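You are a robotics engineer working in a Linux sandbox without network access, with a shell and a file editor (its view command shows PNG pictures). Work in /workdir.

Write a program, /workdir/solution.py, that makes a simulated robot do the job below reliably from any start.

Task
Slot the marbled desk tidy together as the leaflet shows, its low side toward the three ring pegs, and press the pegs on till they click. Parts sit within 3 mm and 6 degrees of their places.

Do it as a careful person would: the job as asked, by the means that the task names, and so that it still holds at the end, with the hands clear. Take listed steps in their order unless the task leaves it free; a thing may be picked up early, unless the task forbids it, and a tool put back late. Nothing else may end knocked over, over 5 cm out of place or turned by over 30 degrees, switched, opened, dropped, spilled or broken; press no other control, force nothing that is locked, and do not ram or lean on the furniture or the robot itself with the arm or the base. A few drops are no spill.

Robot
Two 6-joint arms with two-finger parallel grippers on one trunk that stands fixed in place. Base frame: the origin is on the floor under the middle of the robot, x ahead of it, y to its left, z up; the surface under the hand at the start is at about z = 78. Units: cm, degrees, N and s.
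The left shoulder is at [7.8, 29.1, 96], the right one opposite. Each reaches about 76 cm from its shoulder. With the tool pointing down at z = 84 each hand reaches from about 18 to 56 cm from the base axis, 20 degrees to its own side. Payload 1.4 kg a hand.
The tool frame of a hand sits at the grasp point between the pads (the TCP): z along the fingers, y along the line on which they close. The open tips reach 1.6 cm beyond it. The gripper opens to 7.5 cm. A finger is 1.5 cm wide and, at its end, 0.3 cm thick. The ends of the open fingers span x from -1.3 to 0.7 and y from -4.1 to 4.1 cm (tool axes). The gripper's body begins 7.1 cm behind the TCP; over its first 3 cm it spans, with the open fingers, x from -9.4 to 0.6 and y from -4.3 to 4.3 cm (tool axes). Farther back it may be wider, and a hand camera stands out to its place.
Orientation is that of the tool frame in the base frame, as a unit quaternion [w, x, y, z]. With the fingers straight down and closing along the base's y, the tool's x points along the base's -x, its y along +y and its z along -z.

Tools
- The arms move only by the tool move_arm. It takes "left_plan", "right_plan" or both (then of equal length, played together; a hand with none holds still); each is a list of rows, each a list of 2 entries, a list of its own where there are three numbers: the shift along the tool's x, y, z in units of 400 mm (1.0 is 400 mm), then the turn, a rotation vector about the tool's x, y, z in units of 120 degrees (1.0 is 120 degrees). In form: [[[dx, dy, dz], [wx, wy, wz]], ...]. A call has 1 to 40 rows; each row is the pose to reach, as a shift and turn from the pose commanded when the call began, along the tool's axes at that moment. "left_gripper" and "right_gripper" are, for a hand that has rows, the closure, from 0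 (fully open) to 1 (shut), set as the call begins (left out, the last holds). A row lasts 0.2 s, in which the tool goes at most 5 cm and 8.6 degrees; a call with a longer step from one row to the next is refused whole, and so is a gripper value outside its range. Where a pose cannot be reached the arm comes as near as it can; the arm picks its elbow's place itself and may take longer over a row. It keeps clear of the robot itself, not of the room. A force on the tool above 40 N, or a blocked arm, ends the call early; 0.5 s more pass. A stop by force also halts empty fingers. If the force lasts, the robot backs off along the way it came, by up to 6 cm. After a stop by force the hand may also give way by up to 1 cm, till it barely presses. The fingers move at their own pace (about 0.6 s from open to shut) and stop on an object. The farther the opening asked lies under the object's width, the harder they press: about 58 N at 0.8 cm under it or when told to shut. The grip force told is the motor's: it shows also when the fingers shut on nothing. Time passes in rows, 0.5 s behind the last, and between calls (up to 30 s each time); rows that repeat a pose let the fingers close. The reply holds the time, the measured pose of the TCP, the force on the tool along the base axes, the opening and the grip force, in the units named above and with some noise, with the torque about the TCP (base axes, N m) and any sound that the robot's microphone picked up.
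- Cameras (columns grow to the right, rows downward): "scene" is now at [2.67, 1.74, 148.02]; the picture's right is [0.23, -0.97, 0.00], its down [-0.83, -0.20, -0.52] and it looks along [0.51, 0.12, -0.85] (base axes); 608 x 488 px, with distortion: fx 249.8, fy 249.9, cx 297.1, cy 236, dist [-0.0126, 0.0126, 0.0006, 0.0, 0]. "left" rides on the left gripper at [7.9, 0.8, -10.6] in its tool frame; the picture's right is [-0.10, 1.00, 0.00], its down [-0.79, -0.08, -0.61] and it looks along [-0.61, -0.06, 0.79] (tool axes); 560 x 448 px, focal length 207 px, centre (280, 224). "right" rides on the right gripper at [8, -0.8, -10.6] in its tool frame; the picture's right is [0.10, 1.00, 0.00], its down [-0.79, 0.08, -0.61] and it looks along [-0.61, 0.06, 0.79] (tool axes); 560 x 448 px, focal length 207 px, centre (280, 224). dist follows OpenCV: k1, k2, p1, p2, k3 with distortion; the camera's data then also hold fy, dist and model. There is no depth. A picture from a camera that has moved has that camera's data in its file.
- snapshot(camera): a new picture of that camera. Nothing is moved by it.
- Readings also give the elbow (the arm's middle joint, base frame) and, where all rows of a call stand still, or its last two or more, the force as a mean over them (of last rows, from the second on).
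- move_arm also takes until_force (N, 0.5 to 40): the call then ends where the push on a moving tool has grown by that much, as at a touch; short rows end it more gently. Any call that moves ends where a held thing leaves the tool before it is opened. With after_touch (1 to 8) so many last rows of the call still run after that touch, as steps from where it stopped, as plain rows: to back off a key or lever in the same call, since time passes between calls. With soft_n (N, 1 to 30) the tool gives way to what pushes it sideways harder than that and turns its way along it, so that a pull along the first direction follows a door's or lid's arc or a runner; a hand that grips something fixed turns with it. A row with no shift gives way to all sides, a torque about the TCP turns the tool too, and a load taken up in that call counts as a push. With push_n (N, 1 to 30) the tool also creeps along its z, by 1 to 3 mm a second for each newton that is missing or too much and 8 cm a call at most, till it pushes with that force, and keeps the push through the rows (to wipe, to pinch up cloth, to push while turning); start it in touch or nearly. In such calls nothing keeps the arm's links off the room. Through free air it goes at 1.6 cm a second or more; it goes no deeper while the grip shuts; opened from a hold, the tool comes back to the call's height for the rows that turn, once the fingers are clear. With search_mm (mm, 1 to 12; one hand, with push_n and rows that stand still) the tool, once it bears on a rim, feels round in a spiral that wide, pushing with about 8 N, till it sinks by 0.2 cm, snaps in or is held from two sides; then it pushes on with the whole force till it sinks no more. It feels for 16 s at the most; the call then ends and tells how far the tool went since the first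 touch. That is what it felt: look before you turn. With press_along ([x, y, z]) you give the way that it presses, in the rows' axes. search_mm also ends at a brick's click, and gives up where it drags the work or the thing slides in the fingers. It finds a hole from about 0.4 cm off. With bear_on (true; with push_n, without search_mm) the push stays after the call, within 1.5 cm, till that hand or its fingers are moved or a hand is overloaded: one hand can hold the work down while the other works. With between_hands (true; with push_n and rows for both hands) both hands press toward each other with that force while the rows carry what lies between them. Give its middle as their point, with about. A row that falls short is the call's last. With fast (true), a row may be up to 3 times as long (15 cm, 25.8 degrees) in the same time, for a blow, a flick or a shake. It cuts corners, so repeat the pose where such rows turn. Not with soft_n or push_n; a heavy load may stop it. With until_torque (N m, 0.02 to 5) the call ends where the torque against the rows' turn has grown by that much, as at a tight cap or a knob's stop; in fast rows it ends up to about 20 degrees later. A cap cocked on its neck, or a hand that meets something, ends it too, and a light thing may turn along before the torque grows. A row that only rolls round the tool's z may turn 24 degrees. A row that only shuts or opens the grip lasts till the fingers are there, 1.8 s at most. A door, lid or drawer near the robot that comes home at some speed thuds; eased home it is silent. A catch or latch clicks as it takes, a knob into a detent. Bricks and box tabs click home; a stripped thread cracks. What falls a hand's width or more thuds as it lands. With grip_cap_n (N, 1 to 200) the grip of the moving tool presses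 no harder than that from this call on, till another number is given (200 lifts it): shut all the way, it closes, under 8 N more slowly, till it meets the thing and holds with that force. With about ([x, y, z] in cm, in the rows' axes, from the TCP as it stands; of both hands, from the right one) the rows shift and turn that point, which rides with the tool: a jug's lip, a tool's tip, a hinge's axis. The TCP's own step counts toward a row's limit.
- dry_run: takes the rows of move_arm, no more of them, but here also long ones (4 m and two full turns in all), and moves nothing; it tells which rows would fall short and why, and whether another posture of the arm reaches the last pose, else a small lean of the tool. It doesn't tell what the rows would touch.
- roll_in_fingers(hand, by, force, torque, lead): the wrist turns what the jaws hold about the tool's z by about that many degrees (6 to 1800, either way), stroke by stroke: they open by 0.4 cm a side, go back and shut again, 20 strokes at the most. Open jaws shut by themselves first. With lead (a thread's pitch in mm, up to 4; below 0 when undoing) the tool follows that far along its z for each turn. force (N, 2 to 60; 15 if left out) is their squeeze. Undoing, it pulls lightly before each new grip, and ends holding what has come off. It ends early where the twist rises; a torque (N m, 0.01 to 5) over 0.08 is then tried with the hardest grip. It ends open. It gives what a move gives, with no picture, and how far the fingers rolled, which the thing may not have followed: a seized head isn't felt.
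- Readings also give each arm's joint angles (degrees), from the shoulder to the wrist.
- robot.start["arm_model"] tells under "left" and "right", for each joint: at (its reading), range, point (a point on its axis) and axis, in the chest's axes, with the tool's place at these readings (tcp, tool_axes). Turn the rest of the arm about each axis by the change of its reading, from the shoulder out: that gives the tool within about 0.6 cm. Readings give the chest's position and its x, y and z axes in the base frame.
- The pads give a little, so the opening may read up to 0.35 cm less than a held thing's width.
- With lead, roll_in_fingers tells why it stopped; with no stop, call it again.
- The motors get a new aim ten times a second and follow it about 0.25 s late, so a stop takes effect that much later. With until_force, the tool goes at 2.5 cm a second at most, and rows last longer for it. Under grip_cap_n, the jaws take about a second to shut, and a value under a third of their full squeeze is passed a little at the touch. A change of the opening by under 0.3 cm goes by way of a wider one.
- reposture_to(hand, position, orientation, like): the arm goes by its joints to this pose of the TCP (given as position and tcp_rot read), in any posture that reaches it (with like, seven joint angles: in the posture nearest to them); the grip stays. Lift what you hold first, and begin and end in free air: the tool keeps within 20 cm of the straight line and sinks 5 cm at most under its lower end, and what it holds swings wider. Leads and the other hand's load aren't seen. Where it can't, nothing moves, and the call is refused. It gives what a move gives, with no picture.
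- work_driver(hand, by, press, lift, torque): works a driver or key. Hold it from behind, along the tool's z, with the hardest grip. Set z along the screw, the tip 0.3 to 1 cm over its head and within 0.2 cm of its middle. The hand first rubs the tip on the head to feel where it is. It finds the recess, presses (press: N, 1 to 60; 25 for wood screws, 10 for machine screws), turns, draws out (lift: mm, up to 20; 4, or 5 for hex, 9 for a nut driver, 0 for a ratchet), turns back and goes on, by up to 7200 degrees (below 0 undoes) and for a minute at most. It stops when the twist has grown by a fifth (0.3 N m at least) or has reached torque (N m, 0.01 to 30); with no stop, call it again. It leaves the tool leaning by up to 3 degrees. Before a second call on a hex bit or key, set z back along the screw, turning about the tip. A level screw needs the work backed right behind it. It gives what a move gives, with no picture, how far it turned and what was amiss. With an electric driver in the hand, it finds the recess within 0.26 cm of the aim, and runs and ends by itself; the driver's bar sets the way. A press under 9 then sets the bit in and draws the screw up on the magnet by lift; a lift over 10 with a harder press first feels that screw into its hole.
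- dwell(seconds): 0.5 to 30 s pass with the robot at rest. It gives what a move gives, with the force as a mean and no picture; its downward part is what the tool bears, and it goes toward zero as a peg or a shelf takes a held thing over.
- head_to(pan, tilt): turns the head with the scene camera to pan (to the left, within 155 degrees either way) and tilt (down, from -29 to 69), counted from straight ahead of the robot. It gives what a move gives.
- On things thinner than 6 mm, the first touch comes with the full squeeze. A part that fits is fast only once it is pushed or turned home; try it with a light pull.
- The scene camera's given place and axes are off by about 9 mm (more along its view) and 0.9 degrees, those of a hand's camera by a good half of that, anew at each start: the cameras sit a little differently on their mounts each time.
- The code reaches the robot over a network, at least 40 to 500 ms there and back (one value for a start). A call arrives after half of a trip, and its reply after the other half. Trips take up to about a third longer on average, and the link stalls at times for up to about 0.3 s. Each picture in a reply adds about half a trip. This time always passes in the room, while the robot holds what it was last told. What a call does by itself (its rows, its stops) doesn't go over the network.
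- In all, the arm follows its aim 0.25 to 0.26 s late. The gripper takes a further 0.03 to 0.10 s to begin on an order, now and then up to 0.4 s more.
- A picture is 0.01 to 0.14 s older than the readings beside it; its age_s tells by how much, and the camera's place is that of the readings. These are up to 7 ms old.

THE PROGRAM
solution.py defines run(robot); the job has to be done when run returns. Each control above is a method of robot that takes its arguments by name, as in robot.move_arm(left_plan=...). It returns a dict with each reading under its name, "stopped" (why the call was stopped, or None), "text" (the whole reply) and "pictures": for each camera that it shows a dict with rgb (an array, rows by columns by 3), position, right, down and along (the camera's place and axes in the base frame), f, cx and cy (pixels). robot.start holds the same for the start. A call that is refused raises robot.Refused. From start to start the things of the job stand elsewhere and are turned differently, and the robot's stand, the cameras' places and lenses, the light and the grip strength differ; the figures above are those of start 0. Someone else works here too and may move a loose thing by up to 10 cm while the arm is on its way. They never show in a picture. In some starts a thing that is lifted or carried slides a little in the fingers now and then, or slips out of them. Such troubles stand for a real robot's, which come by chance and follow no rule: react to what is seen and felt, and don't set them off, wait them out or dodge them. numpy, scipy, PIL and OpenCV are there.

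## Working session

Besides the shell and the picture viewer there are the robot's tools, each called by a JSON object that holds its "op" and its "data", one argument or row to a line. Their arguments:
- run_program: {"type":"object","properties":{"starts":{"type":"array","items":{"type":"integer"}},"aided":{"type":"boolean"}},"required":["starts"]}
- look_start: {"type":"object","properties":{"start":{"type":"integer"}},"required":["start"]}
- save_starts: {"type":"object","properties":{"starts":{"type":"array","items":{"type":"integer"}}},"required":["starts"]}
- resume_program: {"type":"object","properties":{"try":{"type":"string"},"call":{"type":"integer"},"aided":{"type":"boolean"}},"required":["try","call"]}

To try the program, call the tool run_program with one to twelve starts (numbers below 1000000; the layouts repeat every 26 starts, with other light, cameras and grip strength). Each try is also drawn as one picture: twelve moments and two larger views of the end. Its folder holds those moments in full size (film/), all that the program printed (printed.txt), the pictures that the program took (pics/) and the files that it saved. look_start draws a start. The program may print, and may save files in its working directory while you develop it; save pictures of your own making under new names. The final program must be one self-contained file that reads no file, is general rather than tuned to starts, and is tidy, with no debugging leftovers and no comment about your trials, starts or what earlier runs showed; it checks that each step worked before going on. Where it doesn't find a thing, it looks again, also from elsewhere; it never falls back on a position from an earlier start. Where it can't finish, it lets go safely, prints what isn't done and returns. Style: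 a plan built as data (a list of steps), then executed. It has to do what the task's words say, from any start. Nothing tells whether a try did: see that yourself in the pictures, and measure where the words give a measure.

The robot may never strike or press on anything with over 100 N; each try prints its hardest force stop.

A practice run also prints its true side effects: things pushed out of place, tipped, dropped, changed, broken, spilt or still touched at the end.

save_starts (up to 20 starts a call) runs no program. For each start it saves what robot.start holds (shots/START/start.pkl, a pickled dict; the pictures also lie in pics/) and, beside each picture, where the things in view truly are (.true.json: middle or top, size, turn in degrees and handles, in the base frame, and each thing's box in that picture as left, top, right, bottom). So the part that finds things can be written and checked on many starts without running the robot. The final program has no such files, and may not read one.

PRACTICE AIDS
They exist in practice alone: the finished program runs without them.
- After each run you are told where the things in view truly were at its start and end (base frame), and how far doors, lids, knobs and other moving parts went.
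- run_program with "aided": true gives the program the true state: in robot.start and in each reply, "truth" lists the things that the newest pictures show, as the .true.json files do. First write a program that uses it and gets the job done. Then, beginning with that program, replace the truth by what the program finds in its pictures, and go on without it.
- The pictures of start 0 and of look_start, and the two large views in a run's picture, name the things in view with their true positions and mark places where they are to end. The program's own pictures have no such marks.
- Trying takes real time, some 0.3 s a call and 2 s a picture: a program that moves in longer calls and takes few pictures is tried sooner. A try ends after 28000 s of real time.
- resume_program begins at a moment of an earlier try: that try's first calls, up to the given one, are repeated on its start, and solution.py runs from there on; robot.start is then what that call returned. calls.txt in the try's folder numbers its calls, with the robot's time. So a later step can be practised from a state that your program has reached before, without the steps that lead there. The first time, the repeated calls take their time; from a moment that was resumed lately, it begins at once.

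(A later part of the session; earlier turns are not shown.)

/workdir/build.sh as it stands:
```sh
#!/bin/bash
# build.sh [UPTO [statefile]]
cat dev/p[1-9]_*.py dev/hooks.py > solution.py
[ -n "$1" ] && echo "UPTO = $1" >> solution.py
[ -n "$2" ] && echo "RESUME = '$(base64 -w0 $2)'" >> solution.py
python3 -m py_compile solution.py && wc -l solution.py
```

View /workdir/runs/041_start225/film.png

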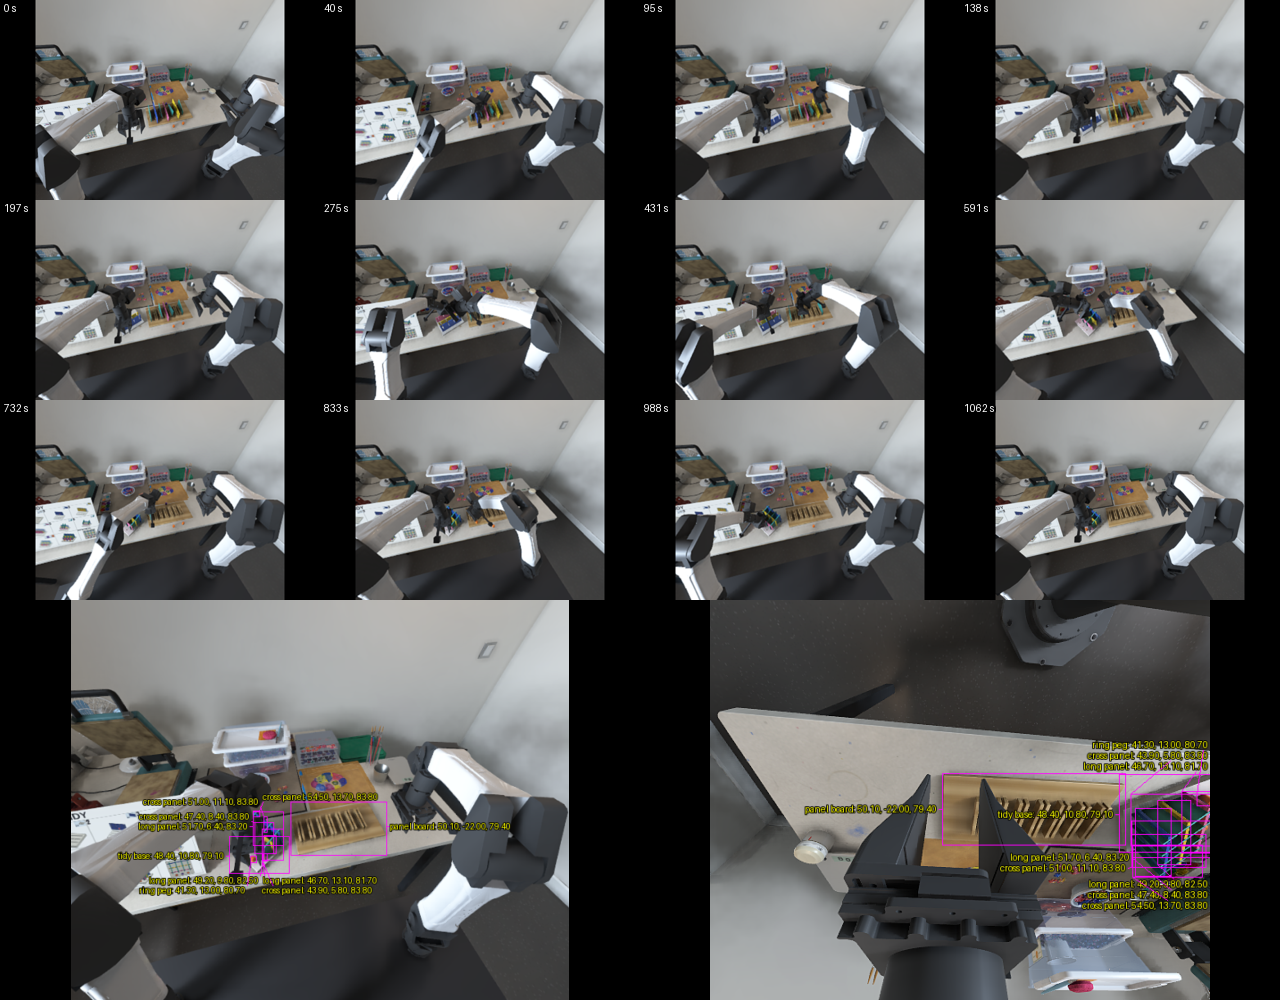

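```bash
cd /workdir; cp solution.py final_041.py; ./build.sh; sed -n 1500,1790p final_041.py
```

```text
2191 solution.py
        """Allows for what a touch may have done."""
        self.world.loosen(stand)
        self.world.bend(arm)

    def let_go(self, arm, panel, stand, place, doubt=SET_DOWN):
        """Opens the hand on a panel that has been put in its place, and looks how it stands there."""
        self.world.put(panel, stand, place, SLOTTED)
        self.mark_base()
        self.touched(arm, stand)
        for opening in (THICK + 0.35, PANEL_OPENING):
            arm.grip(opening)
        arm.line(lifted(arm.tool, 2.5), pace=1.0)
        self.rise(arm)
        self.inspect(panel, doubt)

    def inspect(self, panel, doubt):
        """Measures how a panel stands, from both hands."""
        pictures = [self.look(arm, panel.on) for arm in (self.left, self.right)]
        self.world.loosen(panel, doubt)
        measured = [self.world.see(picture, panel, 0.55, 20) for picture in pictures]
        if not any(measured) and max(self.world.measure(picture, panel).share for picture in pictures) < 0.35:
            raise Trouble(f"the {panel.name} does not stand where it was put")

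    def free_slots(self, panel):
        taken = [part.place[1, 3] for part in self.world.parts_on(self.rack)]
        return [flat(0, y, 0, 180 * self.flipped(panel)) for y in RACK_Y if all(abs(y - other) > 2 for other in taken)]

    def put_away(self, arm):
        if self.held(arm):
            self.shelve(arm, self.held(arm))

    def holds_well(self, panel, seat):
        """Whether the left hand holds a panel so that it can bring it to its seat."""
        return (panel.on is self.left and usable(tilt_on(panel))
                and self.way_out(self.left, self.base.frame @ seat, inv(panel.place)))

    def fetch(self, panel, seat, facing):
        """Gets a panel into the left hand and above its seat, with the right hand's camera watching."""
        arm = self.left
        if self.astray(facing, 4.5, 20) or not self.holds_well(panel, seat):
            self.put_away(arm)
        if panel.on is self.rack:
            self.turn_base(facing)
            if self.hold_for(arm, panel, [panel.frame, self.base.frame @ seat], EASY) is None:
                self.ferry(panel)
        if panel.on is not arm:
            hold = self.hold_for(arm, panel, [panel.frame, self.base.frame @ seat])
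            if hold is None:
                raise Trouble(f"the {panel.name} is out of reach")
            self.pick(arm, panel, hold)
        self.carry(arm, panel, self.base, seat)
        if not self.holds_well(panel, seat):
            raise Trouble(f"the {panel.name} has turned between the fingers")

    def carry(self, arm, panel, stand, place):
        way = self.way_out(arm, stand.frame @ place, inv(panel.place))
        if not way:
            raise Trouble(f"the {panel.name} cannot be brought to its place")
        self.withdraw(arm)
        arm.line(way[2])
        self.watch(self.other(arm), panel.frame)
        seen = self.gauge(arm, panel, stand)
        nearer = pose(unit(self.other(arm).tool[:3, 3] - way[0][:3, 3]))
        for apart in APART[self.setbacks // 2:]:
            self.watch(self.other(arm), stand.frame @ place, apart)
            if not arm.meets_robot(*(nearer @ lifted(way[0], by) for by in (6, 3, 0))):
                break
        if not seen:
            arm.line(lifted(arm.tool, CLEAR[-1] - panel.frame[2, 3]), pace=0.7)
            if not self.gauge(arm, panel, stand):
                raise Trouble(f"the {panel.name} is not seen between the fingers")

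    def ferry(self, panel):
        """The right hand moves a panel to a slot of the rack that is nearer to the left one, if there is any."""
        for frame in [self.rack.frame @ slot for slot in self.free_slots(panel) if slot[1, 3] > panel.place[1, 3] + 2]:
            hold = self.hold_for(self.right, panel, [panel.frame, frame, frame @ spin(y=DIP * self.away(panel))])
            if hold is not None and self.hold_for(self.left, panel, [frame]) is not None:
                self.pick(self.right, panel, hold)
                return self.shelve(self.right, panel)

    def shelve(self, arm, panel):
        """Stands the panel that a hand holds in the leftmost free slot of the rack that it reaches.

        One that has turned far between the pads lands on a corner, and is turned back in a light grip.
        """
        def reaches(place, room):
            dipped = self.rack.frame @ shift(z=2.9) @ place @ spin(y=DIP * away) @ inv(panel.place)
            return self.way_out(arm, self.rack.frame @ place, inv(panel.place), room) and arm.room(dipped) > room

        away = self.away(panel)
        pitches = [by for by in (0, 10, -10, 20, -20, 30, -30) if usable(tilt_on(panel) - away * by)]
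        slot, pitch = first(((slot, pitch) for pitch in pitches for room in (ROOM, 1) for slot in self.free_slots(panel)
                             if reaches(slot @ on_corner(panel, pitch), room)), "no slot is within reach")
        place = slot @ on_corner(panel, pitch)
        tool = lambda z, dip=0: self.rack.frame @ shift(z=z) @ place @ spin(y=dip * away) @ inv(panel.place)
        miss = lambda: six_of(inv(self.rack.frame @ place) @ panel.frame)
        self.park(self.other(arm))
        self.carry(arm, panel, self.rack, place)
        for _ in range(4):
            arm.line(tool(2.9, DIP))
            self.has_slid(arm, panel, self.rack)
            arm.settle(tool(2.55, DIP), (0.3, 0.04, 0.2))
            arm.line(tool(1.8, DIP), tool(1.3), pace=0.2)
            self.touched(arm, self.rack)
            self.look(arm, self.rack)
            if miss()[2] < 1.6:
                arm.line(tool(-0.1), pace=0.4)
                if pitch:
                    level = self.rack.frame @ slot @ inv(panel.place)
                    arm.line(pose(level[:3, 3], arm.tool[:3, :3]), pace=0.3, opening=THICK - 0.1)
                return self.let_go(arm, panel, self.rack, slot, SHELVED)
            arm.line(lifted(arm.tool, 1), pace=0.5)
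        raise Trouble(f"the {panel.name} does not go between the rails")

    def fit_long(self, colour, facing):
        """Sets a long panel's far corner into its groove, slides it to the groove's end and lowers the rest."""
        arm, panel, seat = self.left, self.long_panel(colour), groove_seat(colour)
        miss = lambda: six_of(shift(-LONG_HALF) @ inv(self.base.frame @ seat) @ panel.frame @ shift(LONG_HALF))
        corner = lambda x, z, pitch: (self.base.frame @ seat @ shift(LONG_HALF + x, 0, z) @ spin(y=pitch)
                                      @ shift(-LONG_HALF) @ inv(panel.place))
        if self.done(panel, seat):
            return
        self.fetch(panel, seat, facing)
        for _ in range(5):
            arm.line(corner(-0.5, 1.3, DIP))
            self.gauge(arm, panel, self.base)
            for _ in range(4):
                arm.line(corner(-0.5, 0.8, DIP))
                if abs(miss()[1]) < 0.04 or arm.force[2] > 12:
                    break
            arm.line(corner(-0.5, 0, DIP), pace=0.2)
            self.touched(arm, self.base)
            self.look(arm, self.base)
            if miss()[2] < 0.3:
                arm.line(corner(0.2, 0, DIP), corner(0.3, -0.05, DIP / 2), corner(0.35, -0.2, 0), pace=0.15)
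                self.touched(arm, self.base)
                self.look(arm, self.base)
                if (np.abs(miss()) < (0.5, 0.2, 0.4, 2, 2, 0.8)).all():
                    self.let_go(arm, panel, self.base, seat)
                    break
            arm.line(lifted(arm.tool, 1.5), pace=0.5)
            self.touched(arm, self.base)
        if not self.sits(panel, seat):
            raise Trouble(f"the {panel.name} does not sit in its groove")

    def fit_cross(self, slot, x, facing):
        """Slides the cross panel from that slot of the rack down the three long ones."""
        arm, panel = self.left, self.world.panels[slot]
        seat = flat(x, GROOVE_Y["yellow"], LONG_SLOT_FLOOR - CROSS_SLOT_DEPTH - GROOVE_DEPTH, 90)
        tool = lambda z: self.base.frame @ seat @ shift(z=z) @ inv(panel.place)
        miss = lambda: six_of(inv(self.base.frame @ seat) @ panel.frame)
        if self.done(panel, seat):
            return
        loose = self.world.loose_on(self.base) and [self.long_panel(colour) for colour in GROOVE_Y]
        for other in loose:
            self.fit_long(other.colour, facing)
        self.fetch(panel, seat, facing)
        arm.settle(tool(8.7), tries=2)
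        self.gauge(arm, panel, self.base)
        if self.leaning(3.8):
            raise Trouble("a long panel has tipped over")
        arm.settle(tool(8.4), (0.15, 0.06, 0.15))
        for height in (7.2, 5.7, 4.2, 3.0):
            for _ in range(3):
                arm.line(tool(height), pace=0.4)
                self.touched(arm, self.base)
                slid = self.has_slid(arm, panel, self.base)
                if not slid and (height > 3 or abs(miss()[0]) < 0.2):
                    break
            if miss()[2] > height + 0.5 or abs(miss()[4]) > 3:
                raise Trouble(f"the {panel.name} sticks on its way down")
        lowest = next((z for z in np.arange(0, 2.1, 0.2) if self.world.clearance(tool(z), THICK) > 0.05), 2.1) - 0.15
        for height in (1.6, lowest) if lowest < 1.1 else (lowest,):
            with suppress(Trouble):      # one that jams now is let go: pulling would lift the others
                arm.line(tool(height), pace=0.4)
            self.touched(arm, self.base)
            self.look(arm, self.base)
            if miss()[2] > height + 0.5 or abs(miss()[0]) > 0.35:
                break
        for other in loose:
            self.world.put(other, self.base, groove_seat(other.colour), SEATED)
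        self.let_go(arm, panel, self.base, seat, SET_DOWN if miss()[2] < 0.5 else LET_DOWN)
        if not self.sits(panel, seat):
            raise Trouble(f"the {panel.name} does not sit in its slots")


# ---------------------------------------------------------------- the pegs

PEG_OPENING = 3.0
LYING = shift(-PEG_HEIGHT / 2, 0, PEG_RADIUS) @ spin(y=90)
PEG_POSES = [np.eye(4)] + [spin(z=yaw) @ LYING for yaw in range(0, 360, 30)]
PATCH = spread(0.3, 0.3, 0.05, 0.3, 0.3, 10)
HEADINGS = (0, -25, 25, -50, 50, -75, 75, -100, 100)      # from the arm's own direction
ASIDES = np.array([30, 15, 45, 0, -15, -30])  # of a view of a peg
LOOKOUTS = (("scene", (0, 0)), ("right", (0, 18)), ("left", (0, -18)), ("left", (0, 0)), ("scene", (-7, 0)))
STUD_TILTS = (30, 35, 27, 40)                 # a steeper hand gets between the cross panels
LOW_TILTS = (-33, 43)                         # beyond these, the gripper or its camera meets the table


def peg_hold(tilt):
    """The tool in a peg's frame, with the middle of the fingertips on the peg."""
    return hand((0, 0, 1.2), 0, tilt) @ shift(z=-0.95)


def standing(frame):
    return frame[2, 2] > 0.7


def axis_of(frame):
    return np.arctan2(frame[1, 2], frame[0, 2]) / RAD


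def foot_fits(picture, frame):
    """Whether a lying peg is that way round: the end that faces the camera has a dark hole only if it is the foot."""
    seen = inv(picture.camera) @ frame
    foot_near = inv(seen)[2, 3] < PEG_HEIGHT / 2
    disc = grid(span(0.6, 0.1), span(0.6, 0.1), [0 if foot_near else PEG_HEIGHT])
    light = read_at(picture.rgb.max(2), picture.project(apply(seen, disc))[None])[0]
    radius = np.linalg.norm(disc[:, :2], axis=1)
    ratio = np.percentile(light[radius < 0.35], 15) / np.percentile(light[(radius > 0.4) & (radius < 0.65)], 70)
    return (ratio < 0.7) == foot_near


class Job(Panels):
    def __init__(self, robot):
        super().__init__(robot)
        self.failed_grasps, self.sighted, self.given_up = [], [], []

    def level_at(self, point):
        """The height of what a peg at that point rests on."""
        beyond = np.abs(apply(inv(self.rack.frame), (*point[:2], TABLE))[:2]) - BOARD_HALF
        return TABLE + BOARD_HEIGHT * (beyond.max() < 0.7 * PEG_RADIUS)

    def patches(self, picture, colour):
        """Places where the picture shows a patch of that colour and of a peg's size, the likeliest first."""
        found, beyond = [], wrap(picture.hsv[..., 0] - COLOURS[colour][0])
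        for limit in (5, 9, 14, 45):      # brightly lit wood may pass for orange, but is yellower
            like = picture.likeness(colour) * picture.free * (beyond < limit)
            _, labels, stats, pixels = cv2.connectedComponentsWithStats((like > 0.5).astype(np.uint8))
            for label in np.flatnonzero(stats[:, cv2.CC_STAT_AREA] > 3)[1:]:
                point = picture.on_level(pixels[label], TABLE + 1.5)[0]
                point = picture.on_level(pixels[label], self.level_at(point) + PEG_HEIGHT / 2)[0]
                area = stats[label, cv2.CC_STAT_AREA] * (apply(inv(picture.camera), point)[2] / picture.f[0]) ** 2
                x, y, _ = apply(inv(self.rack.frame), point)
                if 0.4 < area < 9 and -25 < x < 18.5 and -35 < y < 48:
                    strange = abs(np.log(area / 4)) + max(0, abs(x) - 15.5) / 2 + max(0, abs(y) - 21) / 10
                    strange += max(0, beyond[labels == label].mean() - 5) / 8 - like[labels == label].mean()
                    found.append((strange, point))
        fitted, points = [peg.frame[:3, 3] for peg in self.world.pegs if peg.on is self.base], []
        for _, point in sorted(found, key=lambda entry: entry[0]):
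            if all(np.linalg.norm((point - other)[:2]) > 2 for other in fitted + points):
                points.append(point)
        return points

    def view_of(self, arm, point, headings):
        """A pose along one of the headings from which a hand's camera has a clear view of that point, or None."""
        tidy = [(shape, self.base.frame @ place) for shape, place in self.world.body(self.base)]
        around = point + grid([-1, 1], [-1, 1], [0])
        for heading, tilt in grid(headings, (15, 25, 35, 45)):
            low = hand(point, heading, tilt) @ shift(z=-8)
            if arm.room(low) > ROOM and (high := self.above(arm, low)) is not None:
                view = low if self.world.clearance(low, PEG_OPENING + 1) > 1.5 else high
                if not hidden(around, (view @ arm.mount)[:3, 3], tidy).any():
                    return view
        return None

    def view(self, arm, point, headings):
        """A picture of that point from the first of the headings that gives a view."""
        view = self.view_of(arm, point, headings)
        if view is not None:
            self.travel(self.use(arm), view, opening=PEG_OPENING + 1)
            if view[2, 3] < TRAVEL - 0.5:
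                arm.line(view)
        picture = self.world.picture(arm.side)
        self.world.see(picture, self.rack)
        return picture

    def examine(self, arm, peg, point):
        """Tells whether the patch near that point is the peg. It takes two views to tell how a peg rests."""
        world, shares, bearing = self.world, np.zeros(len(PEG_POSES)), arm.bearing(point)
        for side in (-1, 1):
            picture = self.view(arm, point, bearing + side * ASIDES)
            near = [other for other in self.patches(picture, peg.colour) if np.linalg.norm(other - point) < 12]
            if not near:
                return False
            patch = min(near, key=lambda other: np.linalg.norm(other - point))
            places = [flat(*patch[:2], self.level_at(patch), 0) @ way for way in PEG_POSES]
            fitting = np.array([found.share for found in world.trials(picture, peg, places, PATCH)])
            shares += fitting / 2
            if fitting.max() > 0.6:
                point = patch
```

{"op": "run_program", "data": {
  "starts": [225,232,242,248]
}}

```text
start 225: the program ran to its end; ended at 1080 s after 677 calls; force stops 0; side effects: none; picture: runs/042_start225/film.png
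truly, at the start (base frame, cm): tidy base middle [51.3, 10.6, 79.1], turned 160.0 degrees; long panel middle [50.0, -19.4, 81.7], turned 1.0 degrees; long panel middle [50.2, -28.2, 82.5], turned 1.0 degrees; long panel middle [49.8, -10.6, 83.2], turned 1.0 degrees; cross panel middle [49.7, -6.2, 83.1], turned 1.0 degrees; cross panel middle [49.9, -15.0, 83.1], turned 1.0 degrees; cross panel middle [50.1, -23.8, 83.1], turned -179.0 degrees; cross panel middle [50.3, -32.6, 83.1], turned 1.0 degrees; ring peg middle [36.9, -22.4, 79.1], turned 82.0 degrees; ring peg middle [59.1, -22.7, 80.0], turned 12.0 degrees; ring peg middle [37.6, -30.5, 79.1], turned 0.0 degrees; panel board middle [50.1, -22.0, 79.4], turned -89.0 degrees
truly, at the end (base frame, cm): tidy base middle [48.3, 10.9, 79.1], turned -142.0 degrees; long panel middle [46.5, 13.3, 81.7], turned 38.0 degrees; long panel middle [49.1, 10.0, 82.5], turned 38.0 degrees; long panel middle [51.6, 6.6, 83.2], turned 38.0 degrees; cross panel middle [50.8, 11.3, 83.8], turned -52.0 degrees; cross panel middle [43.9, 5.9, 83.8], turned -52.0 degrees; cross panel middle [47.3, 8.6, 83.8], turned -52.0 degrees; cross panel middle [54.3, 14.0, 83.8], turned -52.0 degrees; ring peg middle [41.1, 13.0, 80.7], turned 90.0 degrees; ring peg middle [44.5, 15.7, 80.7], turned 27.0 degrees; ring peg middle [48.0, 18.4, 80.7], turned 22.0 degrees; panel board middle [50.1, -22.0, 79.4], turned -89.0 degrees
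done 677

start 232: the program ran to its end; ended at 900 s after 622 calls; force stops 0; side effects: none; picture: runs/042_start232/film.png
truly, at the start (base frame, cm): tidy base middle [46.9, 29.0, 79.1], turned 151.0 degrees; long panel middle [47.8, -6.5, 81.7], turned 0.0 degrees; long panel middle [47.7, -15.3, 82.5], turned 0.0 degrees; long panel middle [47.9, 2.3, 83.2], turned 0.0 degrees; cross panel middle [47.9, 6.7, 83.1], turned 0.0 degrees; cross panel middle [47.8, -2.1, 83.1], turned 0.0 degrees; cross panel middle [47.8, -10.9, 83.1], turned 180.0 degrees; cross panel middle [47.7, -19.7, 83.1], turned 0.0 degrees; ring peg middle [59.1, -23.0, 78.8], turned -95.0 degrees; ring peg middle [59.2, -5.3, 79.1], turned -149.0 degrees; ring peg middle [35.1, -12.5, 79.1], turned 129.0 degrees; panel board middle [47.8, -9.1, 79.4], turned -90.0 degrees; dial middle [62.5, -61.0, 82.8], turned to 0.0 degrees (shut 0.0, open 355.0); kitchen timer middle [62.5, -61.0, 79.7], turned -90.0 degrees
truly, at the end (base frame, cm): tidy base middle [47.0, 23.9, 79.1], turned -126.0 degrees; long panel middle [44.6, 25.7, 81.7], turned 54.0 degrees; long panel middle [47.9, 23.2, 82.5], turned 54.0 degrees; long panel middle [51.4, 20.7, 83.2], turned 54.0 degrees; cross panel middle [49.3, 25.0, 83.8], turned -36.0 degrees; cross panel middle [44.1, 17.9, 83.8], turned -36.0 degrees; cross panel middle [46.7, 21.4, 83.8], turned -36.0 degrees; cross panel middle [51.8, 28.6, 83.8], turned -36.0 degrees; ring peg middle [44.6, 31.1, 80.7], turned 22.0 degrees; ring peg middle [42.1, 27.5, 80.7], turned -130.0 degrees; ring peg middle [39.5, 24.0, 80.7], turned 148.0 degrees; panel board middle [47.8, -8.9, 79.4], turned -91.0 degrees; dial middle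 [62.5, -61.0, 82.8], turned to 0.0 degrees (shut 0.0, open 355.0); kitchen timer middle [62.5, -61.0, 79.7], turned -90.0 degrees
truly, parts that move: dial turns from 0 (shut) to 355 (open) degrees: 0 at the start, 0 to 0 on the way, 0 at the end
  the left arm fell short
done 622

start 242: the program ran to its end; ended at 982 s after 675 calls; force stops 0; side effects: none; picture: runs/042_start242/film.png
truly, at the start (base frame, cm): tidy base middle [45.3, 12.4, 79.1], turned 113.0 degrees; long panel middle [42.4, -19.1, 81.7], turned 2.0 degrees; long panel middle [42.7, -27.9, 82.5], turned 2.0 degrees; long panel middle [42.0, -10.3, 83.2], turned 2.0 degrees; cross panel middle [41.9, -5.9, 83.1], turned 2.0 degrees; cross panel middle [42.2, -14.7, 83.1], turned 2.0 degrees; cross panel middle [42.5, -23.5, 83.1], turned -178.0 degrees; cross panel middle [42.8, -32.3, 83.1], turned 2.0 degrees; ring peg middle [54.1, -13.2, 79.1], turned 105.0 degrees; ring peg middle [34.4, -24.4, 80.0], turned 125.0 degrees; ring peg middle [50.9, -21.9, 80.0], turned -45.0 degrees; panel board middle [42.5, -21.7, 79.4], turned -88.0 degrees; baking paper middle [68.0, -29.1, 78.2], its own corners [[55.7, -12.6, 78.5], [55.7, -45.6, 78.0], [80.2, -45.7, 78.2], [80.2, -12.7, 78.6]], 100% lying open; heart charm middle [65.1, -3.9, 78.5], turned -90.0 degrees; rose charm middle [66.5, 1.5, 78.5], turned -90.0 degrees
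truly, at the end (base frame, cm): tidy base middle [42.0, 11.2, 79.1], turned -147.0 degrees; long panel middle [40.4, 13.7, 81.7], turned 33.0 degrees; long panel middle [42.7, 10.2, 82.5], turned 33.0 degrees; long panel middle [44.9, 6.7, 83.2], turned 33.0 degrees; cross panel middle [44.5, 11.3, 83.8], turned -57.0 degrees; cross panel middle [37.1, 6.6, 83.8], turned -57.0 degrees; cross panel middle [40.8, 9.0, 83.8], turned -57.0 degrees; cross panel middle [48.2, 13.7, 83.8], turned -57.0 degrees; ring peg middle [42.4, 18.7, 80.7], turned 119.0 degrees; ring peg middle [38.7, 16.3, 80.8], turned 131.0 degrees; ring peg middle [35.0, 14.0, 80.7], turned -23.0 degrees; panel board middle [42.5, -21.7, 79.4], turned -88.0 degrees; bottle top middle [60.2, 29.9, 79.1], turned -67.0 degrees; rose charm middle [66.5, 1.5, 78.5], turned -90.0 degrees; heart charm middle [65.1, -3.9, 78.5], turned -90.0 degrees; baking paper middle [68.0, -29.1, 78.2], its own corners [[55.7, -12.6, 78.5], [55.7, -45.6, 78.0], [80.2, -45.7, 78.2], [80.2, -12.7, 78.6]], 100% lying open
  the teal panel does not sit in its slots
done 675

start 248: the program ran to its end; ended at 857 s after 583 calls; force stops 0; side effects: none; picture: runs/042_start248/film.png
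truly, at the start (base frame, cm): tidy base middle [42.4, 21.8, 79.1], turned 167.0 degrees; long panel middle [44.3, -9.1, 81.7], turned 2.0 degrees; long panel middle [44.6, -17.8, 82.5], turned 2.0 degrees; long panel middle [44.0, -0.3, 83.2], turned 2.0 degrees; cross panel middle [43.8, 4.1, 83.1], turned 2.0 degrees; cross panel middle [44.1, -4.7, 83.1], turned 2.0 degrees; cross panel middle [44.4, -13.4, 83.1], turned -178.0 degrees; cross panel middle [44.7, -22.2, 83.1], turned 2.0 degrees; ring peg middle [31.7, -7.0, 79.1], turned 50.0 degrees; ring peg middle [55.4, -13.7, 78.9], turned -84.0 degrees; ring peg middle [30.5, -20.0, 79.1], turned -75.0 degrees; panel board middle [44.3, -11.6, 79.4], turned -88.0 degrees; dial middle [57.5, -66.0, 82.8], turned to 0.0 degrees (shut 0.0, open 355.0); kitchen timer middle [57.5, -66.0, 79.7], turned -90.0 degrees
truly, at the end (base frame, cm): tidy base middle [42.4, 21.0, 79.1], turned -130.0 degrees; long panel middle [40.2, 23.0, 81.7], turned 50.0 degrees; long panel middle [43.4, 20.3, 82.5], turned 50.0 degrees; long panel middle [46.6, 17.6, 83.2], turned 50.0 degrees; cross panel middle [44.8, 22.0, 83.8], turned -40.0 degrees; cross panel middle [39.2, 15.2, 83.8], turned -40.0 degrees; cross panel middle [42.0, 18.6, 83.8], turned -39.0 degrees; cross panel middle [47.6, 25.4, 83.8], turned -39.0 degrees; ring peg middle [34.9, 21.5, 80.7], turned 62.0 degrees; ring peg middle [37.7, 24.9, 80.7], turned 20.0 degrees; ring peg middle [40.5, 28.3, 80.7], turned -52.0 degrees; panel board middle [44.4, -11.7, 79.4], turned -88.0 degrees; bottle top middle [60.2, 34.9, 79.1], turned -67.0 degrees; dial middle [57.5, -66.0, 82.8], turned to 0.0 degrees (shut 0.0, open 355.0); bottle top middle [60.2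, 38.7, 79.1], turned -90.0 degrees; kitchen timer middle [57.5, -66.0, 79.7], turned -90.0 degrees
truly, parts that move: dial turns from 0 (shut) to 355 (open) degrees: 0 at the start, 0 to 0 on the way, 0 at the end
done 583
```

```bash
cd /workdir; cp final_041.py solution.py; cat dev/lg.sh; grep -n -i "trouble\|fell short\|does not" runs/042_start232/log.txt runs/042_start242/log.txt | cut -c1-250 | head; for s in 225 232 242 248; do echo $s $(grep -o "snap" runs/042_start$s/log.txt | wc -l); done
```

```text
#!/bin/bash
# lg.sh RUN_START from to  -> events only
awk -v a=${2:-0} -v b=${3:-9999} '$1>=a && $1<=b' runs/$1/log.txt | grep -v " see \| dry \| examine\| patches" | cut -c1-${4:-170}
runs/042_start232/log.txt:165:204  309 TROUBLE the left arm fell short 
runs/042_start242/log.txt:305:369  517 TROUBLE the teal panel does not sit in its slots 
225 3
232 3
242 3
248 3
```

```bash
cd /workdir; sed -n 140,185p runs/042_start232/log.txt | cut -c1-220; echo ------; sed -n 270,330p runs/042_start242/log.txt | cut -c1-200
```

```text
186  280 see left base 0.85 339 [-0.02  0.05  0.   -0.15 -0.04 -0.03] [-0.38  0.77  0.3 ] leans [0.   0.58 0.29]
187  280 see right base 0.74 183 [ 0.03 -0.05 -0.    0.   -0.03  0.03] [ 0.33 -0.76 -0.21] leans [ 0.34 -0.19  0.08]
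187  280 firm 0.67
187  280 see right teal panel 0.68 39 [ 0.01 -0.02 -0.02  0.   -0.22  0.  ]
187  280 down 7.2 [-0.02 -0.04  7.19  0.33  0.23 -0.16] [ 1.4 -0.5  2. ] 
189  285 see left base 0.80 324 [-0.04  0.01 -0.02 -0.08  0.   -0.01] [-0.22  0.83 -0.02] leans [0.12 0.64 0.06]
190  285 see right base 0.73 180 [ 0.03 -0.02 -0.02  0.01 -0.02 -0.  ] [ 0.32 -0.98  0.01] leans [ 0.44 -0.34  0.06]
190  285 firm 0.77
190  285 see right teal panel 0.73 38 [-0.03 -0.06 -0.07  0.    0.31  0.01]
190  285 down 5.7 [-0.09  0.    5.8  -0.22 -0.06  0.16] [0.1 0.9 2.6] 
192  290 see left base 0.78 329 [ 0.   -0.04 -0.01  0.08  0.01 -0.07] [-0.06  0.33  0.49] leans [ 0.38 -0.01  0.55]
193  290 see right base 0.76 184 [0.01 0.01 0.   0.01 0.02 0.05] [ 0.08 -0.18 -0.28] leans [ 0.46 -0.19  0.27]
193  290 firm 0.87
193  290 down 4.2 [ 0.03 -0.03  4.16 -0.25  0.06  0.18] [-0.3 -0.4  1. ] 
195  294 RECONSIDER left yellow panel [10.   12.2   2.28] [ 0.    0.    0.   -8.57  0.    0.  ]
195  294 see left base 0.79 325 [ 0.1  -0.13 -0.01  0.38 -0.11  0.07] [0.34 0.13 4.89] leans [ 0.8  -0.06 -3.41]
196  294 see right base 0.76 183 [-0.05  0.11 -0.02  0.01  0.    0.03] [-0.31 -0.18  3.46] leans [ 0.49 -0.25  0.05]
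196  294 firm 0.94
196  294 down 3.0 [0.1  0.03 3.07 0.43 0.42 0.14] [ 0.7 -0.4  0.7] 
196  294 lowest 0.65 39.853912868597874
198  298 see left base 0.84 326 [ 0.01 -0.03 -0.03  0.04 -0.04 -0.02] [-0.5  -0.06 -1.42] leans [-0.01 -0.31 -1.37]
198  298 down 1.6 [ 0.03 -0.    1.55  0.09 -0.07 -0.2 ] [-0.7 -0.6  3.2]
200  302 see left base 0.85 334 [-0.04  0.07  0.02 -0.08 -0.11 -0.18] [1.05 0.   0.45] leans [ 1.04 -0.31 -0.92]
200  302 down 0.65 [ 0.07 -0.03  0.52 -0.13 -0.25 -0.16] [-3.6  1.   1.5]
204  309    REPLY None ['left hand out of reach, approached as far as the arm can: row 3 (row 3: the arm would meet the other arm; short by 1.0 cm and 0.0 degrees)']
204  309 TROUBLE the left arm fell short 
205  309 see left base 0.88 406 [-0.05 -0.04  0.09 -0.59  0.15 -0.11]
206  309 see right base 0.74 220 [ 0.02 -0.07  0.03 -0.06  0.01 -0.08]
206  309 see left teal panel 0.98 44 [-0.03 -0.02 -0.03 -0.06  0.24  0.12]
206  309 see right teal panel 0.75 24 [ 0.1   0.05  0.1   0.02 -0.3   0.01]
206  309 ===== 5 fit_cross [0, -2.2, -25]
206  309 turn 107.7401928590736 107.7401928590736
209  324 see left base 0.59 258 [ 0.08 -0.05 -0.08  0.1   0.14  0.24]
211  326 see left base 0.61 291 [-0.15  0.17  0.03  0.04  0.11 -0.2 ]
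213  327 see left base 0.60 334 [-0.01  0.02 -0.01 -0.    0.04 -0.01]
214  329 gripped 0.41 58.3 [ 1.4 -0.2  1.3]
215  329 see left base 0.69 368 [ 0.01 -0.01 -0.    0.02 -0.03 -0.07]
216  338 turned 0.41 57.9 [ 3.  -1.5  0.2]
219  341 see left base 0.59 318 [ 0.04  0.18 -0.01 -0.47  0.53 -1.09]
222  347 see left rack 0.95 280 [ 0.   -0.1   0.02 -0.07  0.14 -0.17]
224  348 see left rack 0.85 256 [ 0.14  0.15 -0.14  0.05  0.15  0.18]
226  350 see left rack 0.78 222 [ 0.01 -0.01  0.07 -0.    0.01 -0.01]
228  352 gripped 0.41 57.7 [ 2.6 -1.4  0.9]
229  352 see left rack 0.80 198 [-0.04 -0.08  0.01  0.03 -0.05 -0.04]
234  365 see left base 0.67 265 [ 0.24  0.01 -0.09  0.14 -0.32 -0.61]
235  365 see right base 0.76 285 [ 0.11 -0.11  0.05 -0.07 -0.03  0.12]
------
339  485 see right teal panel 0.81 57 [-0.38  0.02 -0.01 -0.    3.14  0.  ]
339  485 see left teal panel 0.93 53 [-0.01  0.01 -0.03 -0.02 -0.17 -0.17]
340  485 dry every row is in reach
343  490 see left base 0.65 364 [-0.08 -0.17 -0.04  0.48 -0.01  0.01]
344  490 see right base 0.69 148 [ 0.2   0.06  0.14 -0.01  0.01  0.03]
344  490 see right teal panel 0.65 51 [-0.36 -0.01 -0.23 -0.    2.62 -0.01]
344  490 see left teal panel 0.92 57 [ 0.    0.    0.   -0.19  0.01 -0.04]
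351  497 see left base 0.70 381 [ 0.13  0.08  0.04  0.53  0.03 -0.08]
352  497 see right base 0.74 141 [0.15 0.09 0.15 0.02 0.01 0.  ]
352  497 firm 0.59
352  497 see right teal panel 0.64 49 [-0.01  0.04  0.01 -0.   -0.49 -0.02]
352  497 down 7.2 [-0.22  0.09  7.08 -0.09  0.75  0.04] [1.  0.5 1.8] 
354  500 see left base 0.76 409 [ 0.02  0.07 -0.06  0.15 -0.11 -0.04]
355  500 see right base 0.77 137 [ 0.19  0.02  0.13  0.02  0.02 -0.02]
355  500 firm 0.69
355  500 see right teal panel 0.66 43 [ 0.05  0.1  -0.08  0.   -0.22 -0.  ]
355  500 down 5.7 [-0.04  0.13  5.73  0.36  0.09 -0.02] [-0.8  0.4  1.2] 
357  504 see left base 0.78 404 [-0.07 -0.05  0.   -0.17  0.01  0.25]
358  504 see right base 0.82 135 [ 0.21  0.05  0.12  0.06  0.04 -0.3 ]
358  504 firm 0.73
358  504 see right teal panel 0.65 44 [ 0.27 -0.33  0.26 -0.    2.88  0.02]
358  504 down 4.2 [-0.02  0.02  4.18  0.11 -0.25 -0.21] [-0.2  0.9  2.4] 
360  507 see left base 0.78 396 [ 0.09  0.08  0.01  0.1   0.   -0.05]
361  507 see right base 0.82 136 [ 0.05 -0.01  0.05  0.03 -0.01 -0.11]
361  507 firm 0.52
361  507 see right teal panel 0.63 40 [ 0.59 -0.46  0.25  0.    0.72  0.02]
361  507 down 3.0 [-0.05  0.    3.05  0.08 -0.24 -0.22] [0.4 0.8 1.3] 
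361  507 lowest -0.15 45.324165299583704
363  510 see left base 0.69 349 [ 0.02 -0.01 -0.09 -0.22 -0.1  -0.39]
363  510 down 1.6 [ 0.48  0.09  2.4   0.28 -1.32  0.47] [-5.   4.3 14.9]
368  517 see left base 0.78 436 [-0.18 -0.13  0.09  0.32  0.11  0.71]
369  517 see right base 0.52 158 [ 0.21  0.2   0.08  0.03 -0.02 -0.27]
369  517 see left teal panel 0.96 70 [ 0.37  0.02  2.51  0.05  1.97 -0.16]
369  517 see right teal panel 0.56 43 [ 0.29 -0.1  -0.09  0.04 -0.42  0.05]
369  517 INSPECT teal panel [ 0.62  0.02  2.34  0.08  1.53 -0.13]
369  517 TROUBLE the teal panel does not sit in its slots 
370  517 see left base 0.82 458 [ 0.01 -0.01 -0.04  0.02 -0.04  0.03]
371  517 see right base 0.72 185 [ 0.08  0.03  0.05 -0.02  0.03 -0.03]
371  517 see left teal panel 1.00 75 [ 0.04 -0.01  0.01 -0.14 -0.34 -0.05]
371  517 see right teal panel 0.58 45 [-0.04  0.07 -0.   -0.03 -0.85 -0.01]
374  530 see left base 0.72 398 [ 0.12  0.07  0.    0.18 -0.16 -0.02]
376  535 see left base 0.70 444 [ 0.05  0.03  0.02  0.11 -0.05 -0.04]
378  540 see left base 0.66 433 [ 0.01  0.05 -0.01  0.13 -0.02  0.08]
380  546 gripped 0.41 56.7 [-1.5  1.   0. ]
381  546 see left base 0.69 427 [-0.07 -0.02 -0.01  0.06  0.01  0.15]
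386  558 see left base 0.82 383 [-0.06 -0.08  0.01  0.08 -0.06  0.01]
387  558 see right base 0.68 184 [ 0.09  0.14 -0.02 -0.01 -0.03 -0.15]
387  558 see right teal panel 0.72 47 [ 0.01 -0.02  0.03  0.    0.17  0.01]
387  558 see left teal panel 0.93 41 [ 0.02 -0.01  0.01 -0.28  0.09 -0.29]
388  558 dry every row is in reach
391  562 see left base 0.78 396 [-0.03 -0.05  0.03  0.1  -0.04  0.13]
392  562 see right base 0.73 158 [ 0.12 -0.01  0.08 -0.06  0.02  0.  ]
392  562 see right teal panel 0.69 52 [-0.05  0.02 -0.01 -0.   -0.81 -0.01]
392  562 see left teal panel 0.86 38 [ 0.02 -0.01  0.03 -0.06  0.07 -0.07]
397  571 see left base 0.73 390 [-0.02  0.05 -0.02  0.09  0.07  0.09]
398  571 see right base 0.70 138 [ 0.12  0.05  0.08 -0.02  0.01 -0.15]
398  571 firm 0.60
398  571 see right teal panel 0.61 46 [ 0.01  0.05 -0.06  0.01 -0.12 -0.01]
398  571 down 7.2 [-0.11  0.05  7.35 -0.05 -0.13 -0.28] [-5.6  2.5 -1.8] 
400  579 see left base 0.73 407 [ 0.11  0.05 -0.02  0.01  0.03 -0.08]
401  579 see right base 0.71 125 [ 0.06  0.02  0.09 -0.04  0.04  0.03]
```

```bash
cd /workdir; cat dev/p9_plan.py; cat dev/hooks.py | head -70
```

```text
# ---------------------------------------------------------------- the plan

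# Which way the base's high side points, from the left arm's own direction: at first so that the hand
# holds the long panels and the reversed cross panel comfortably, then with the studs toward the robot.
SIDEWAYS, STUDS_NEAR = -135, -25

PLAN = [
    ("find the rack and the base", Job.survey),
    ("stand the blue panel in the back groove", Job.fit_long, "blue", SIDEWAYS),
    ("stand the yellow panel in the middle groove", Job.fit_long, "yellow", SIDEWAYS),
    ("stand the pink panel in the front groove", Job.fit_long, "pink", SIDEWAYS),
    ("slot in the first inner cross panel", Job.fit_cross, 4, 2.2, SIDEWAYS),
    ("slot in the second inner cross panel", Job.fit_cross, 0, -2.2, STUDS_NEAR),
    ("slot in the first outer cross panel", Job.fit_cross, 2, 6.6, STUDS_NEAR),
    ("slot in the second outer cross panel", Job.fit_cross, 6, -6.6, STUDS_NEAR),
    ("press on the first orange peg", Job.fit_peg, 0, STUDS_NEAR),
    ("press on the purple peg", Job.fit_peg, 1, STUDS_NEAR),
    ("press on the second orange peg", Job.fit_peg, 2, STUDS_NEAR),
    ("take the hands away", Job.finish),
]
TRIES = 6


def attempt(job, action, *details):
    """Tells whether the action went through."""
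    try:
        action(job, *details)
        return True
    except Exception as trouble:      # whatever went wrong, the hands must still be made safe
        print(f"  {trouble}")
        note("TROUBLE", trouble, "" if isinstance(trouble, (Trouble, job.robot.Refused)) else traceback.format_exc())
        return False


def carry_out(job, action, *details):
    for job.setbacks in range(TRIES):
        if attempt(job, action, *details):
            return True
        attempt(job, Job.recover) or attempt(job, Job.recover)
    return False


def run(robot):
    job = Job(robot)
    for number, (_, action, *details) in enumerate(PLAN):
        if not carry_out(job, action, *details):
            if not carry_out(job, Job.finish):
                carry_out(job, Job.give_up)
            print("Not done: " + "; ".join(step[0] for step in PLAN[number:-1]))
            return
    print("The desk tidy is built.")


# ---- development hooks
import pickle, time, os
np.set_printoptions(precision=2, suppress=True, linewidth=200)
DBG = {"n": 0, "calls": 0, "t0": time.time(), "log": open("log.txt", "w"), "clock": 0}
import sys as _sys
_init = Fit.__init__
def _fit_init(s, frame, tipped, information, hits):
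    _init(s, frame, tipped, information, hits); s.hits = hits; s.outline = _sys._getframe(1).f_locals["outline"]
Fit.__init__ = _fit_init
def note(*a):
    print("%3d %4.0f" % (DBG["calls"], DBG["clock"]), *a, file=DBG["log"], flush=True)
def overlay(picture, found, tag):
    if not hasattr(picture, "im"):
        picture.im = cv2.resize(np.clip(picture.rgb, 0, 255).astype(np.uint8), None, fx=2, fy=2, interpolation=cv2.INTER_CUBIC)
        picture.n = DBG["calls"]
    px = picture.project(apply(found.frame, found.outline.points))
    for p, h in zip(px, found.hits):
        cv2.circle(picture.im, tuple(np.rint(((p + .5) * 2 - .5) * 16).astype(int)), 14, (0, 255, 0) if h else (255, 0, 0), -1, cv2.LINE_AA, 4)
    cv2.imwrite("ov%03d.jpg" % picture.n, picture.im[:, :, ::-1], [1, 88])
class Counted:
    def __init__(s, robot): s.r = robot; s.start = robot.start; s.Refused = robot.Refused
    def __getattr__(s, name):
        def call(**k):
            reply = getattr(s.r, name)(**k); DBG["calls"] += 1; DBG["clock"] = reply.get("clock", DBG["clock"]); DBG["last"] = reply
            if name == "dry_run": note("dry", reply["text"][:90])
            elif name != "snapshot":
                known = ("clock", "stops so far", "left_", "right_", "left joints", "right joints", "chest", "head pan")
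                extra = [l[:300] for l in reply["text"].split("\n") if not l.startswith(known)]
                if extra or reply["stopped"]: note("   REPLY", reply["stopped"], extra)
            elif DBG.get("job"):
                b = io.BytesIO(); _P(b).dump((DBG["job"], k["camera"], reply["pictures"][k["camera"]]))
                open("snap%03d.pkz" % DBG["calls"], "wb").write(zlib.compress(b.getvalue(), 1))
            return reply
        return call
import base64, io, traceback, zlib
class _P(pickle.Pickler):
    def persistent_id(s, o):
        if isinstance(o, Counted): return "robot"
        if isinstance(o, type) and o.__name__ in globals() and globals()[o.__name__] is o and o.__name__ in ("Job", "World", "Arm", "Thing", "Shape"): return o.__name__
class _U(pickle.Unpickler):
    def persistent_load(s, n): return DBG["robot"] if n == "robot" else globals()[n]
RESUME, UPTO = None, 99
def run(robot):
    DBG["robot"] = robot = Counted(robot)
    try:
        first = 0
        if RESUME:
            first, DBG["calls"], job = _U(io.BytesIO(base64.b64decode(RESUME))).load()
            n = len(ERROR_SIZES); job.left.errors, job.right.errors = job.world.errors[:n], job.world.errors[n:2 * n]
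        else:
            job = Job(robot)
        DBG["job"] = job
        for i, (name, action, *details) in list(enumerate(PLAN))[first:UPTO]:
            with open("state%02d_%d.pkl" % (i, DBG["calls"]), "wb") as f: _P(f).dump((i, DBG["calls"], job))
            note("=====", i, action.__name__, details)
            if not carry_out(job, action, *details):
                print("NOT DONE", name); note("NOT DONE")
                DBG["robot"].snapshot(camera="scene")
                if not carry_out(job, Job.finish): carry_out(job, Job.give_up)
                return
        print("done", DBG["calls"])
        with open("state%02d_%d.pkl" % (i + 1, DBG["calls"]), "wb") as f: _P(f).dump((i + 1, DBG["calls"], job))
    except Exception:
        note(traceback.format_exc()); print(traceback.format_exc()[-600:])
    finally:
        note("real time", time.time() - DBG["t0"], "cpu", time.process_time())
```

```bash
cd /workdir; python3 - <<'E'
import json,glob,os,re
import numpy as np
def seq(run):
    calls={int(l.split()[0]):(float(l.split()[1]),l.split()[3]) for l in open(f'runs/{run}/calls.txt') if l.strip()}
    out=[]
    for f in sorted(glob.glob(f'runs/{run}/pics/*.json')):
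        n,c=os.path.basename(f)[:-5].split('_')[:2]
        out.append((int(n),c,json.load(open(f))['position']))
    return calls,out
ca,a=seq('041_start225'); cb,b=seq('042_start225')
print(len(a),len(b),a[3:8])
import difflib
ka=[v[1] for k,v in sorted(ca.items())]; kb=[v[1] for k,v in sorted(cb.items())]
for op in difflib.SequenceMatcher(None,ka,kb,autojunk=False).get_opcodes():
    if op[0]!='equal': print(op, ca.get(op[1]+1), cb.get(op[3]+1))
E
grep "=====" runs/042_start225/log.txt
```

```text
250 247 [(2, 'scene', [4.13, -1.71, 149.79]), (3, 'left', [19.17, 4.91, 110.68]), (6, 'left', [39.9, 17.13, 100.23]), (8, 'left', [41.55, 16.35, 91.51]), (10, 'left', [41.74, 16.18, 89.61])]
('insert', 11, 11, 11, 12) (19.2, 'snapshot') (19.3, 'move_arm')
('insert', 18, 18, 19, 84) (33.4, 'move_arm') (33.6, 'move_arm')
('delete', 89, 155, 155, 155) (147.4, 'snapshot') (254.0, 'move_arm')
('delete', 171, 187, 171, 171) (281.9, 'move_arm') (279.1, 'move_arm')
('insert', 213, 213, 197, 199) (353.4, 'move_arm') (336.0, 'move_arm')
('insert', 277, 277, 263, 266) (447.8, 'move_arm') (431.5, 'snapshot')
('insert', 306, 306, 295, 296) (500.6, 'snapshot') (487.0, 'move_arm')
('insert', 315, 315, 305, 306) (515.9, 'snapshot') (503.7, 'move_arm')
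('insert', 317, 317, 308, 310) (517.9, 'move_arm') (505.9, 'move_arm')
('insert', 350, 350, 343, 344) (566.8, 'snapshot') (564.1, 'move_arm')
('delete', 361, 362, 355, 355) (582.3, 'move_arm') (580.1, 'move_arm')
('insert', 425, 425, 418, 419) (682.6, 'snapshot') (690.9, 'move_arm')
('insert', 436, 436, 430, 431) (699.7, 'move_arm') (708.4, 'move_arm')
('insert', 456, 456, 451, 453) (730.5, 'snapshot') (740.7, 'move_arm')
('insert', 468, 468, 465, 466) (750.3, 'move_arm') (762.0, 'move_arm')
('delete', 491, 558, 489, 489) (779.6, 'snapshot') (790.3, 'snapshot')
('insert', 626, 626, 557, 585) (985.1, 'snapshot') (894.7, 'move_arm')
('insert', 633, 633, 592, 598) (1000.2, 'move_arm') (951.9, 'move_arm')
('insert', 665, 665, 630, 638) (1045.8, 'move_arm') (1007.1, 'snapshot')
('insert', 674, 674, 647, 677) None (1038.1, 'dry_run')
  0    0 ===== 0 survey []
  3    2 ===== 1 fit_long ['blue', -135]
 51   78 ===== 2 fit_long ['yellow', -135]
116  185 ===== 3 fit_long ['pink', -135]
183  297 ===== 4 fit_cross [4, 2.2, -135]
274  444 ===== 5 fit_cross [0, -2.2, -25]
334  539 ===== 6 fit_cross [2, 6.6, -25]
409  672 ===== 7 fit_cross [6, -6.6, -25]
490  789 ===== 8 fit_peg [0, -25]
563  902 ===== 9 fit_peg [1, -25]
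635 1013 ===== 10 fit_peg [2, -25]
675 1073 ===== 11 finish []
```

```bash
cd /workdir; python3 - <<'E'
import json,glob,os
calls={int(l.split()[0]):(float(l.split()[1]),l.split()[3]) for l in open('runs/041_start225/calls.txt') if l.strip()}
pics={int(os.path.basename(f).split('_')[0]):f for f in glob.glob('runs/041_start225/pics/*.json')}
for n in range(158,202):
    t,k=calls[n]; s=''
    if n in pics: s=os.path.basename(pics[n])+' '+str(json.load(open(pics[n]))['position'])
    print(n,t,'%.1f'%(t-calls[n-1][0]),k,s)
E
dev/lg.sh 042_start225 158 185
```

```text
158 257.3 1.4 move_arm 
159 257.5 0.2 snapshot 
160 259.4 1.9 move_arm 160_right.json [39.23, -12.48, 93.3]
161 261.5 2.1 move_arm 161_left.json [34.66, 13.74, 101.4]
162 264.9 3.4 move_arm 
163 270.0 5.1 move_arm 
164 270.3 0.3 snapshot 
165 271.8 1.5 snapshot 
166 272.9 1.1 dry_run 166_right.json [38.59, -12.25, 90.94]
167 274.9 2.0 move_arm 
168 275.1 0.2 snapshot 
169 277.3 2.2 snapshot 
170 279.2 1.9 move_arm 
171 280.1 0.9 move_arm 
172 281.9 1.8 move_arm 
173 282.1 0.2 snapshot 173_left.json [34.65, 13.75, 101.41]
174 285.7 3.6 move_arm 174_right.json [35.58, -12.36, 98.21]
175 286.6 0.9 move_arm 
176 286.8 0.2 snapshot 
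177 289.1 2.3 snapshot 
178 291.0 1.9 move_arm 
179 291.9 0.9 move_arm 179_left.json [29.56, -10.29, 95.29]
180 292.9 1.0 move_arm 
181 293.8 0.9 move_arm 181_left.json [34.47, -10.51, 89.76]
182 295.3 1.5 move_arm 
183 295.5 0.2 snapshot 183_left.json [36.86, -10.44, 87.07]
184 299.1 3.6 move_arm 
185 300.0 0.9 move_arm 
186 300.3 0.3 snapshot 
187 305.4 5.1 snapshot 
188 307.3 1.9 move_arm 188_left.json [37.0, -10.26, 87.18]
189 308.2 0.9 move_arm 
190 309.8 1.6 move_arm 
191 310.0 0.2 snapshot 
192 315.7 5.7 move_arm 
193 315.9 0.2 snapshot 
194 319.5 3.6 move_arm 194_left.json [47.92, 23.71, 100.22]
195 320.9 1.4 move_arm 195_right.json [31.41, -8.23, 100.88]
196 322.2 1.3 move_arm 
197 323.7 1.5 move_arm 
198 323.9 0.2 snapshot 
199 325.9 2.0 snapshot 199_left.json [48.05, 23.3, 89.58]
200 327.2 1.3 snapshot 200_right.json [31.41, -8.22, 100.88]
201 328.5 1.3 snapshot 
158  256 gripped 0.38 56.5 [-3.2  2.3 -0.4]
173  280 HOVER [-0.5   0.    0.78 -0.09  3.88 -0.04]
175  282 CORNER [-0.42 -0.03 -0.01 -0.02  3.99 -0.14] [-1.3 -0.2 -1.6]
177  288 DOWN [ 0.01  0.06 -0.11 -0.5   0.34  0.26] [0.1 4.1 2.1]
183  297 INSPECT pink panel [-0.01  0.01 -0.05 -0.13 -0.15  0.02]
183  297 ===== 4 fit_cross [4, 2.2, -135]
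```

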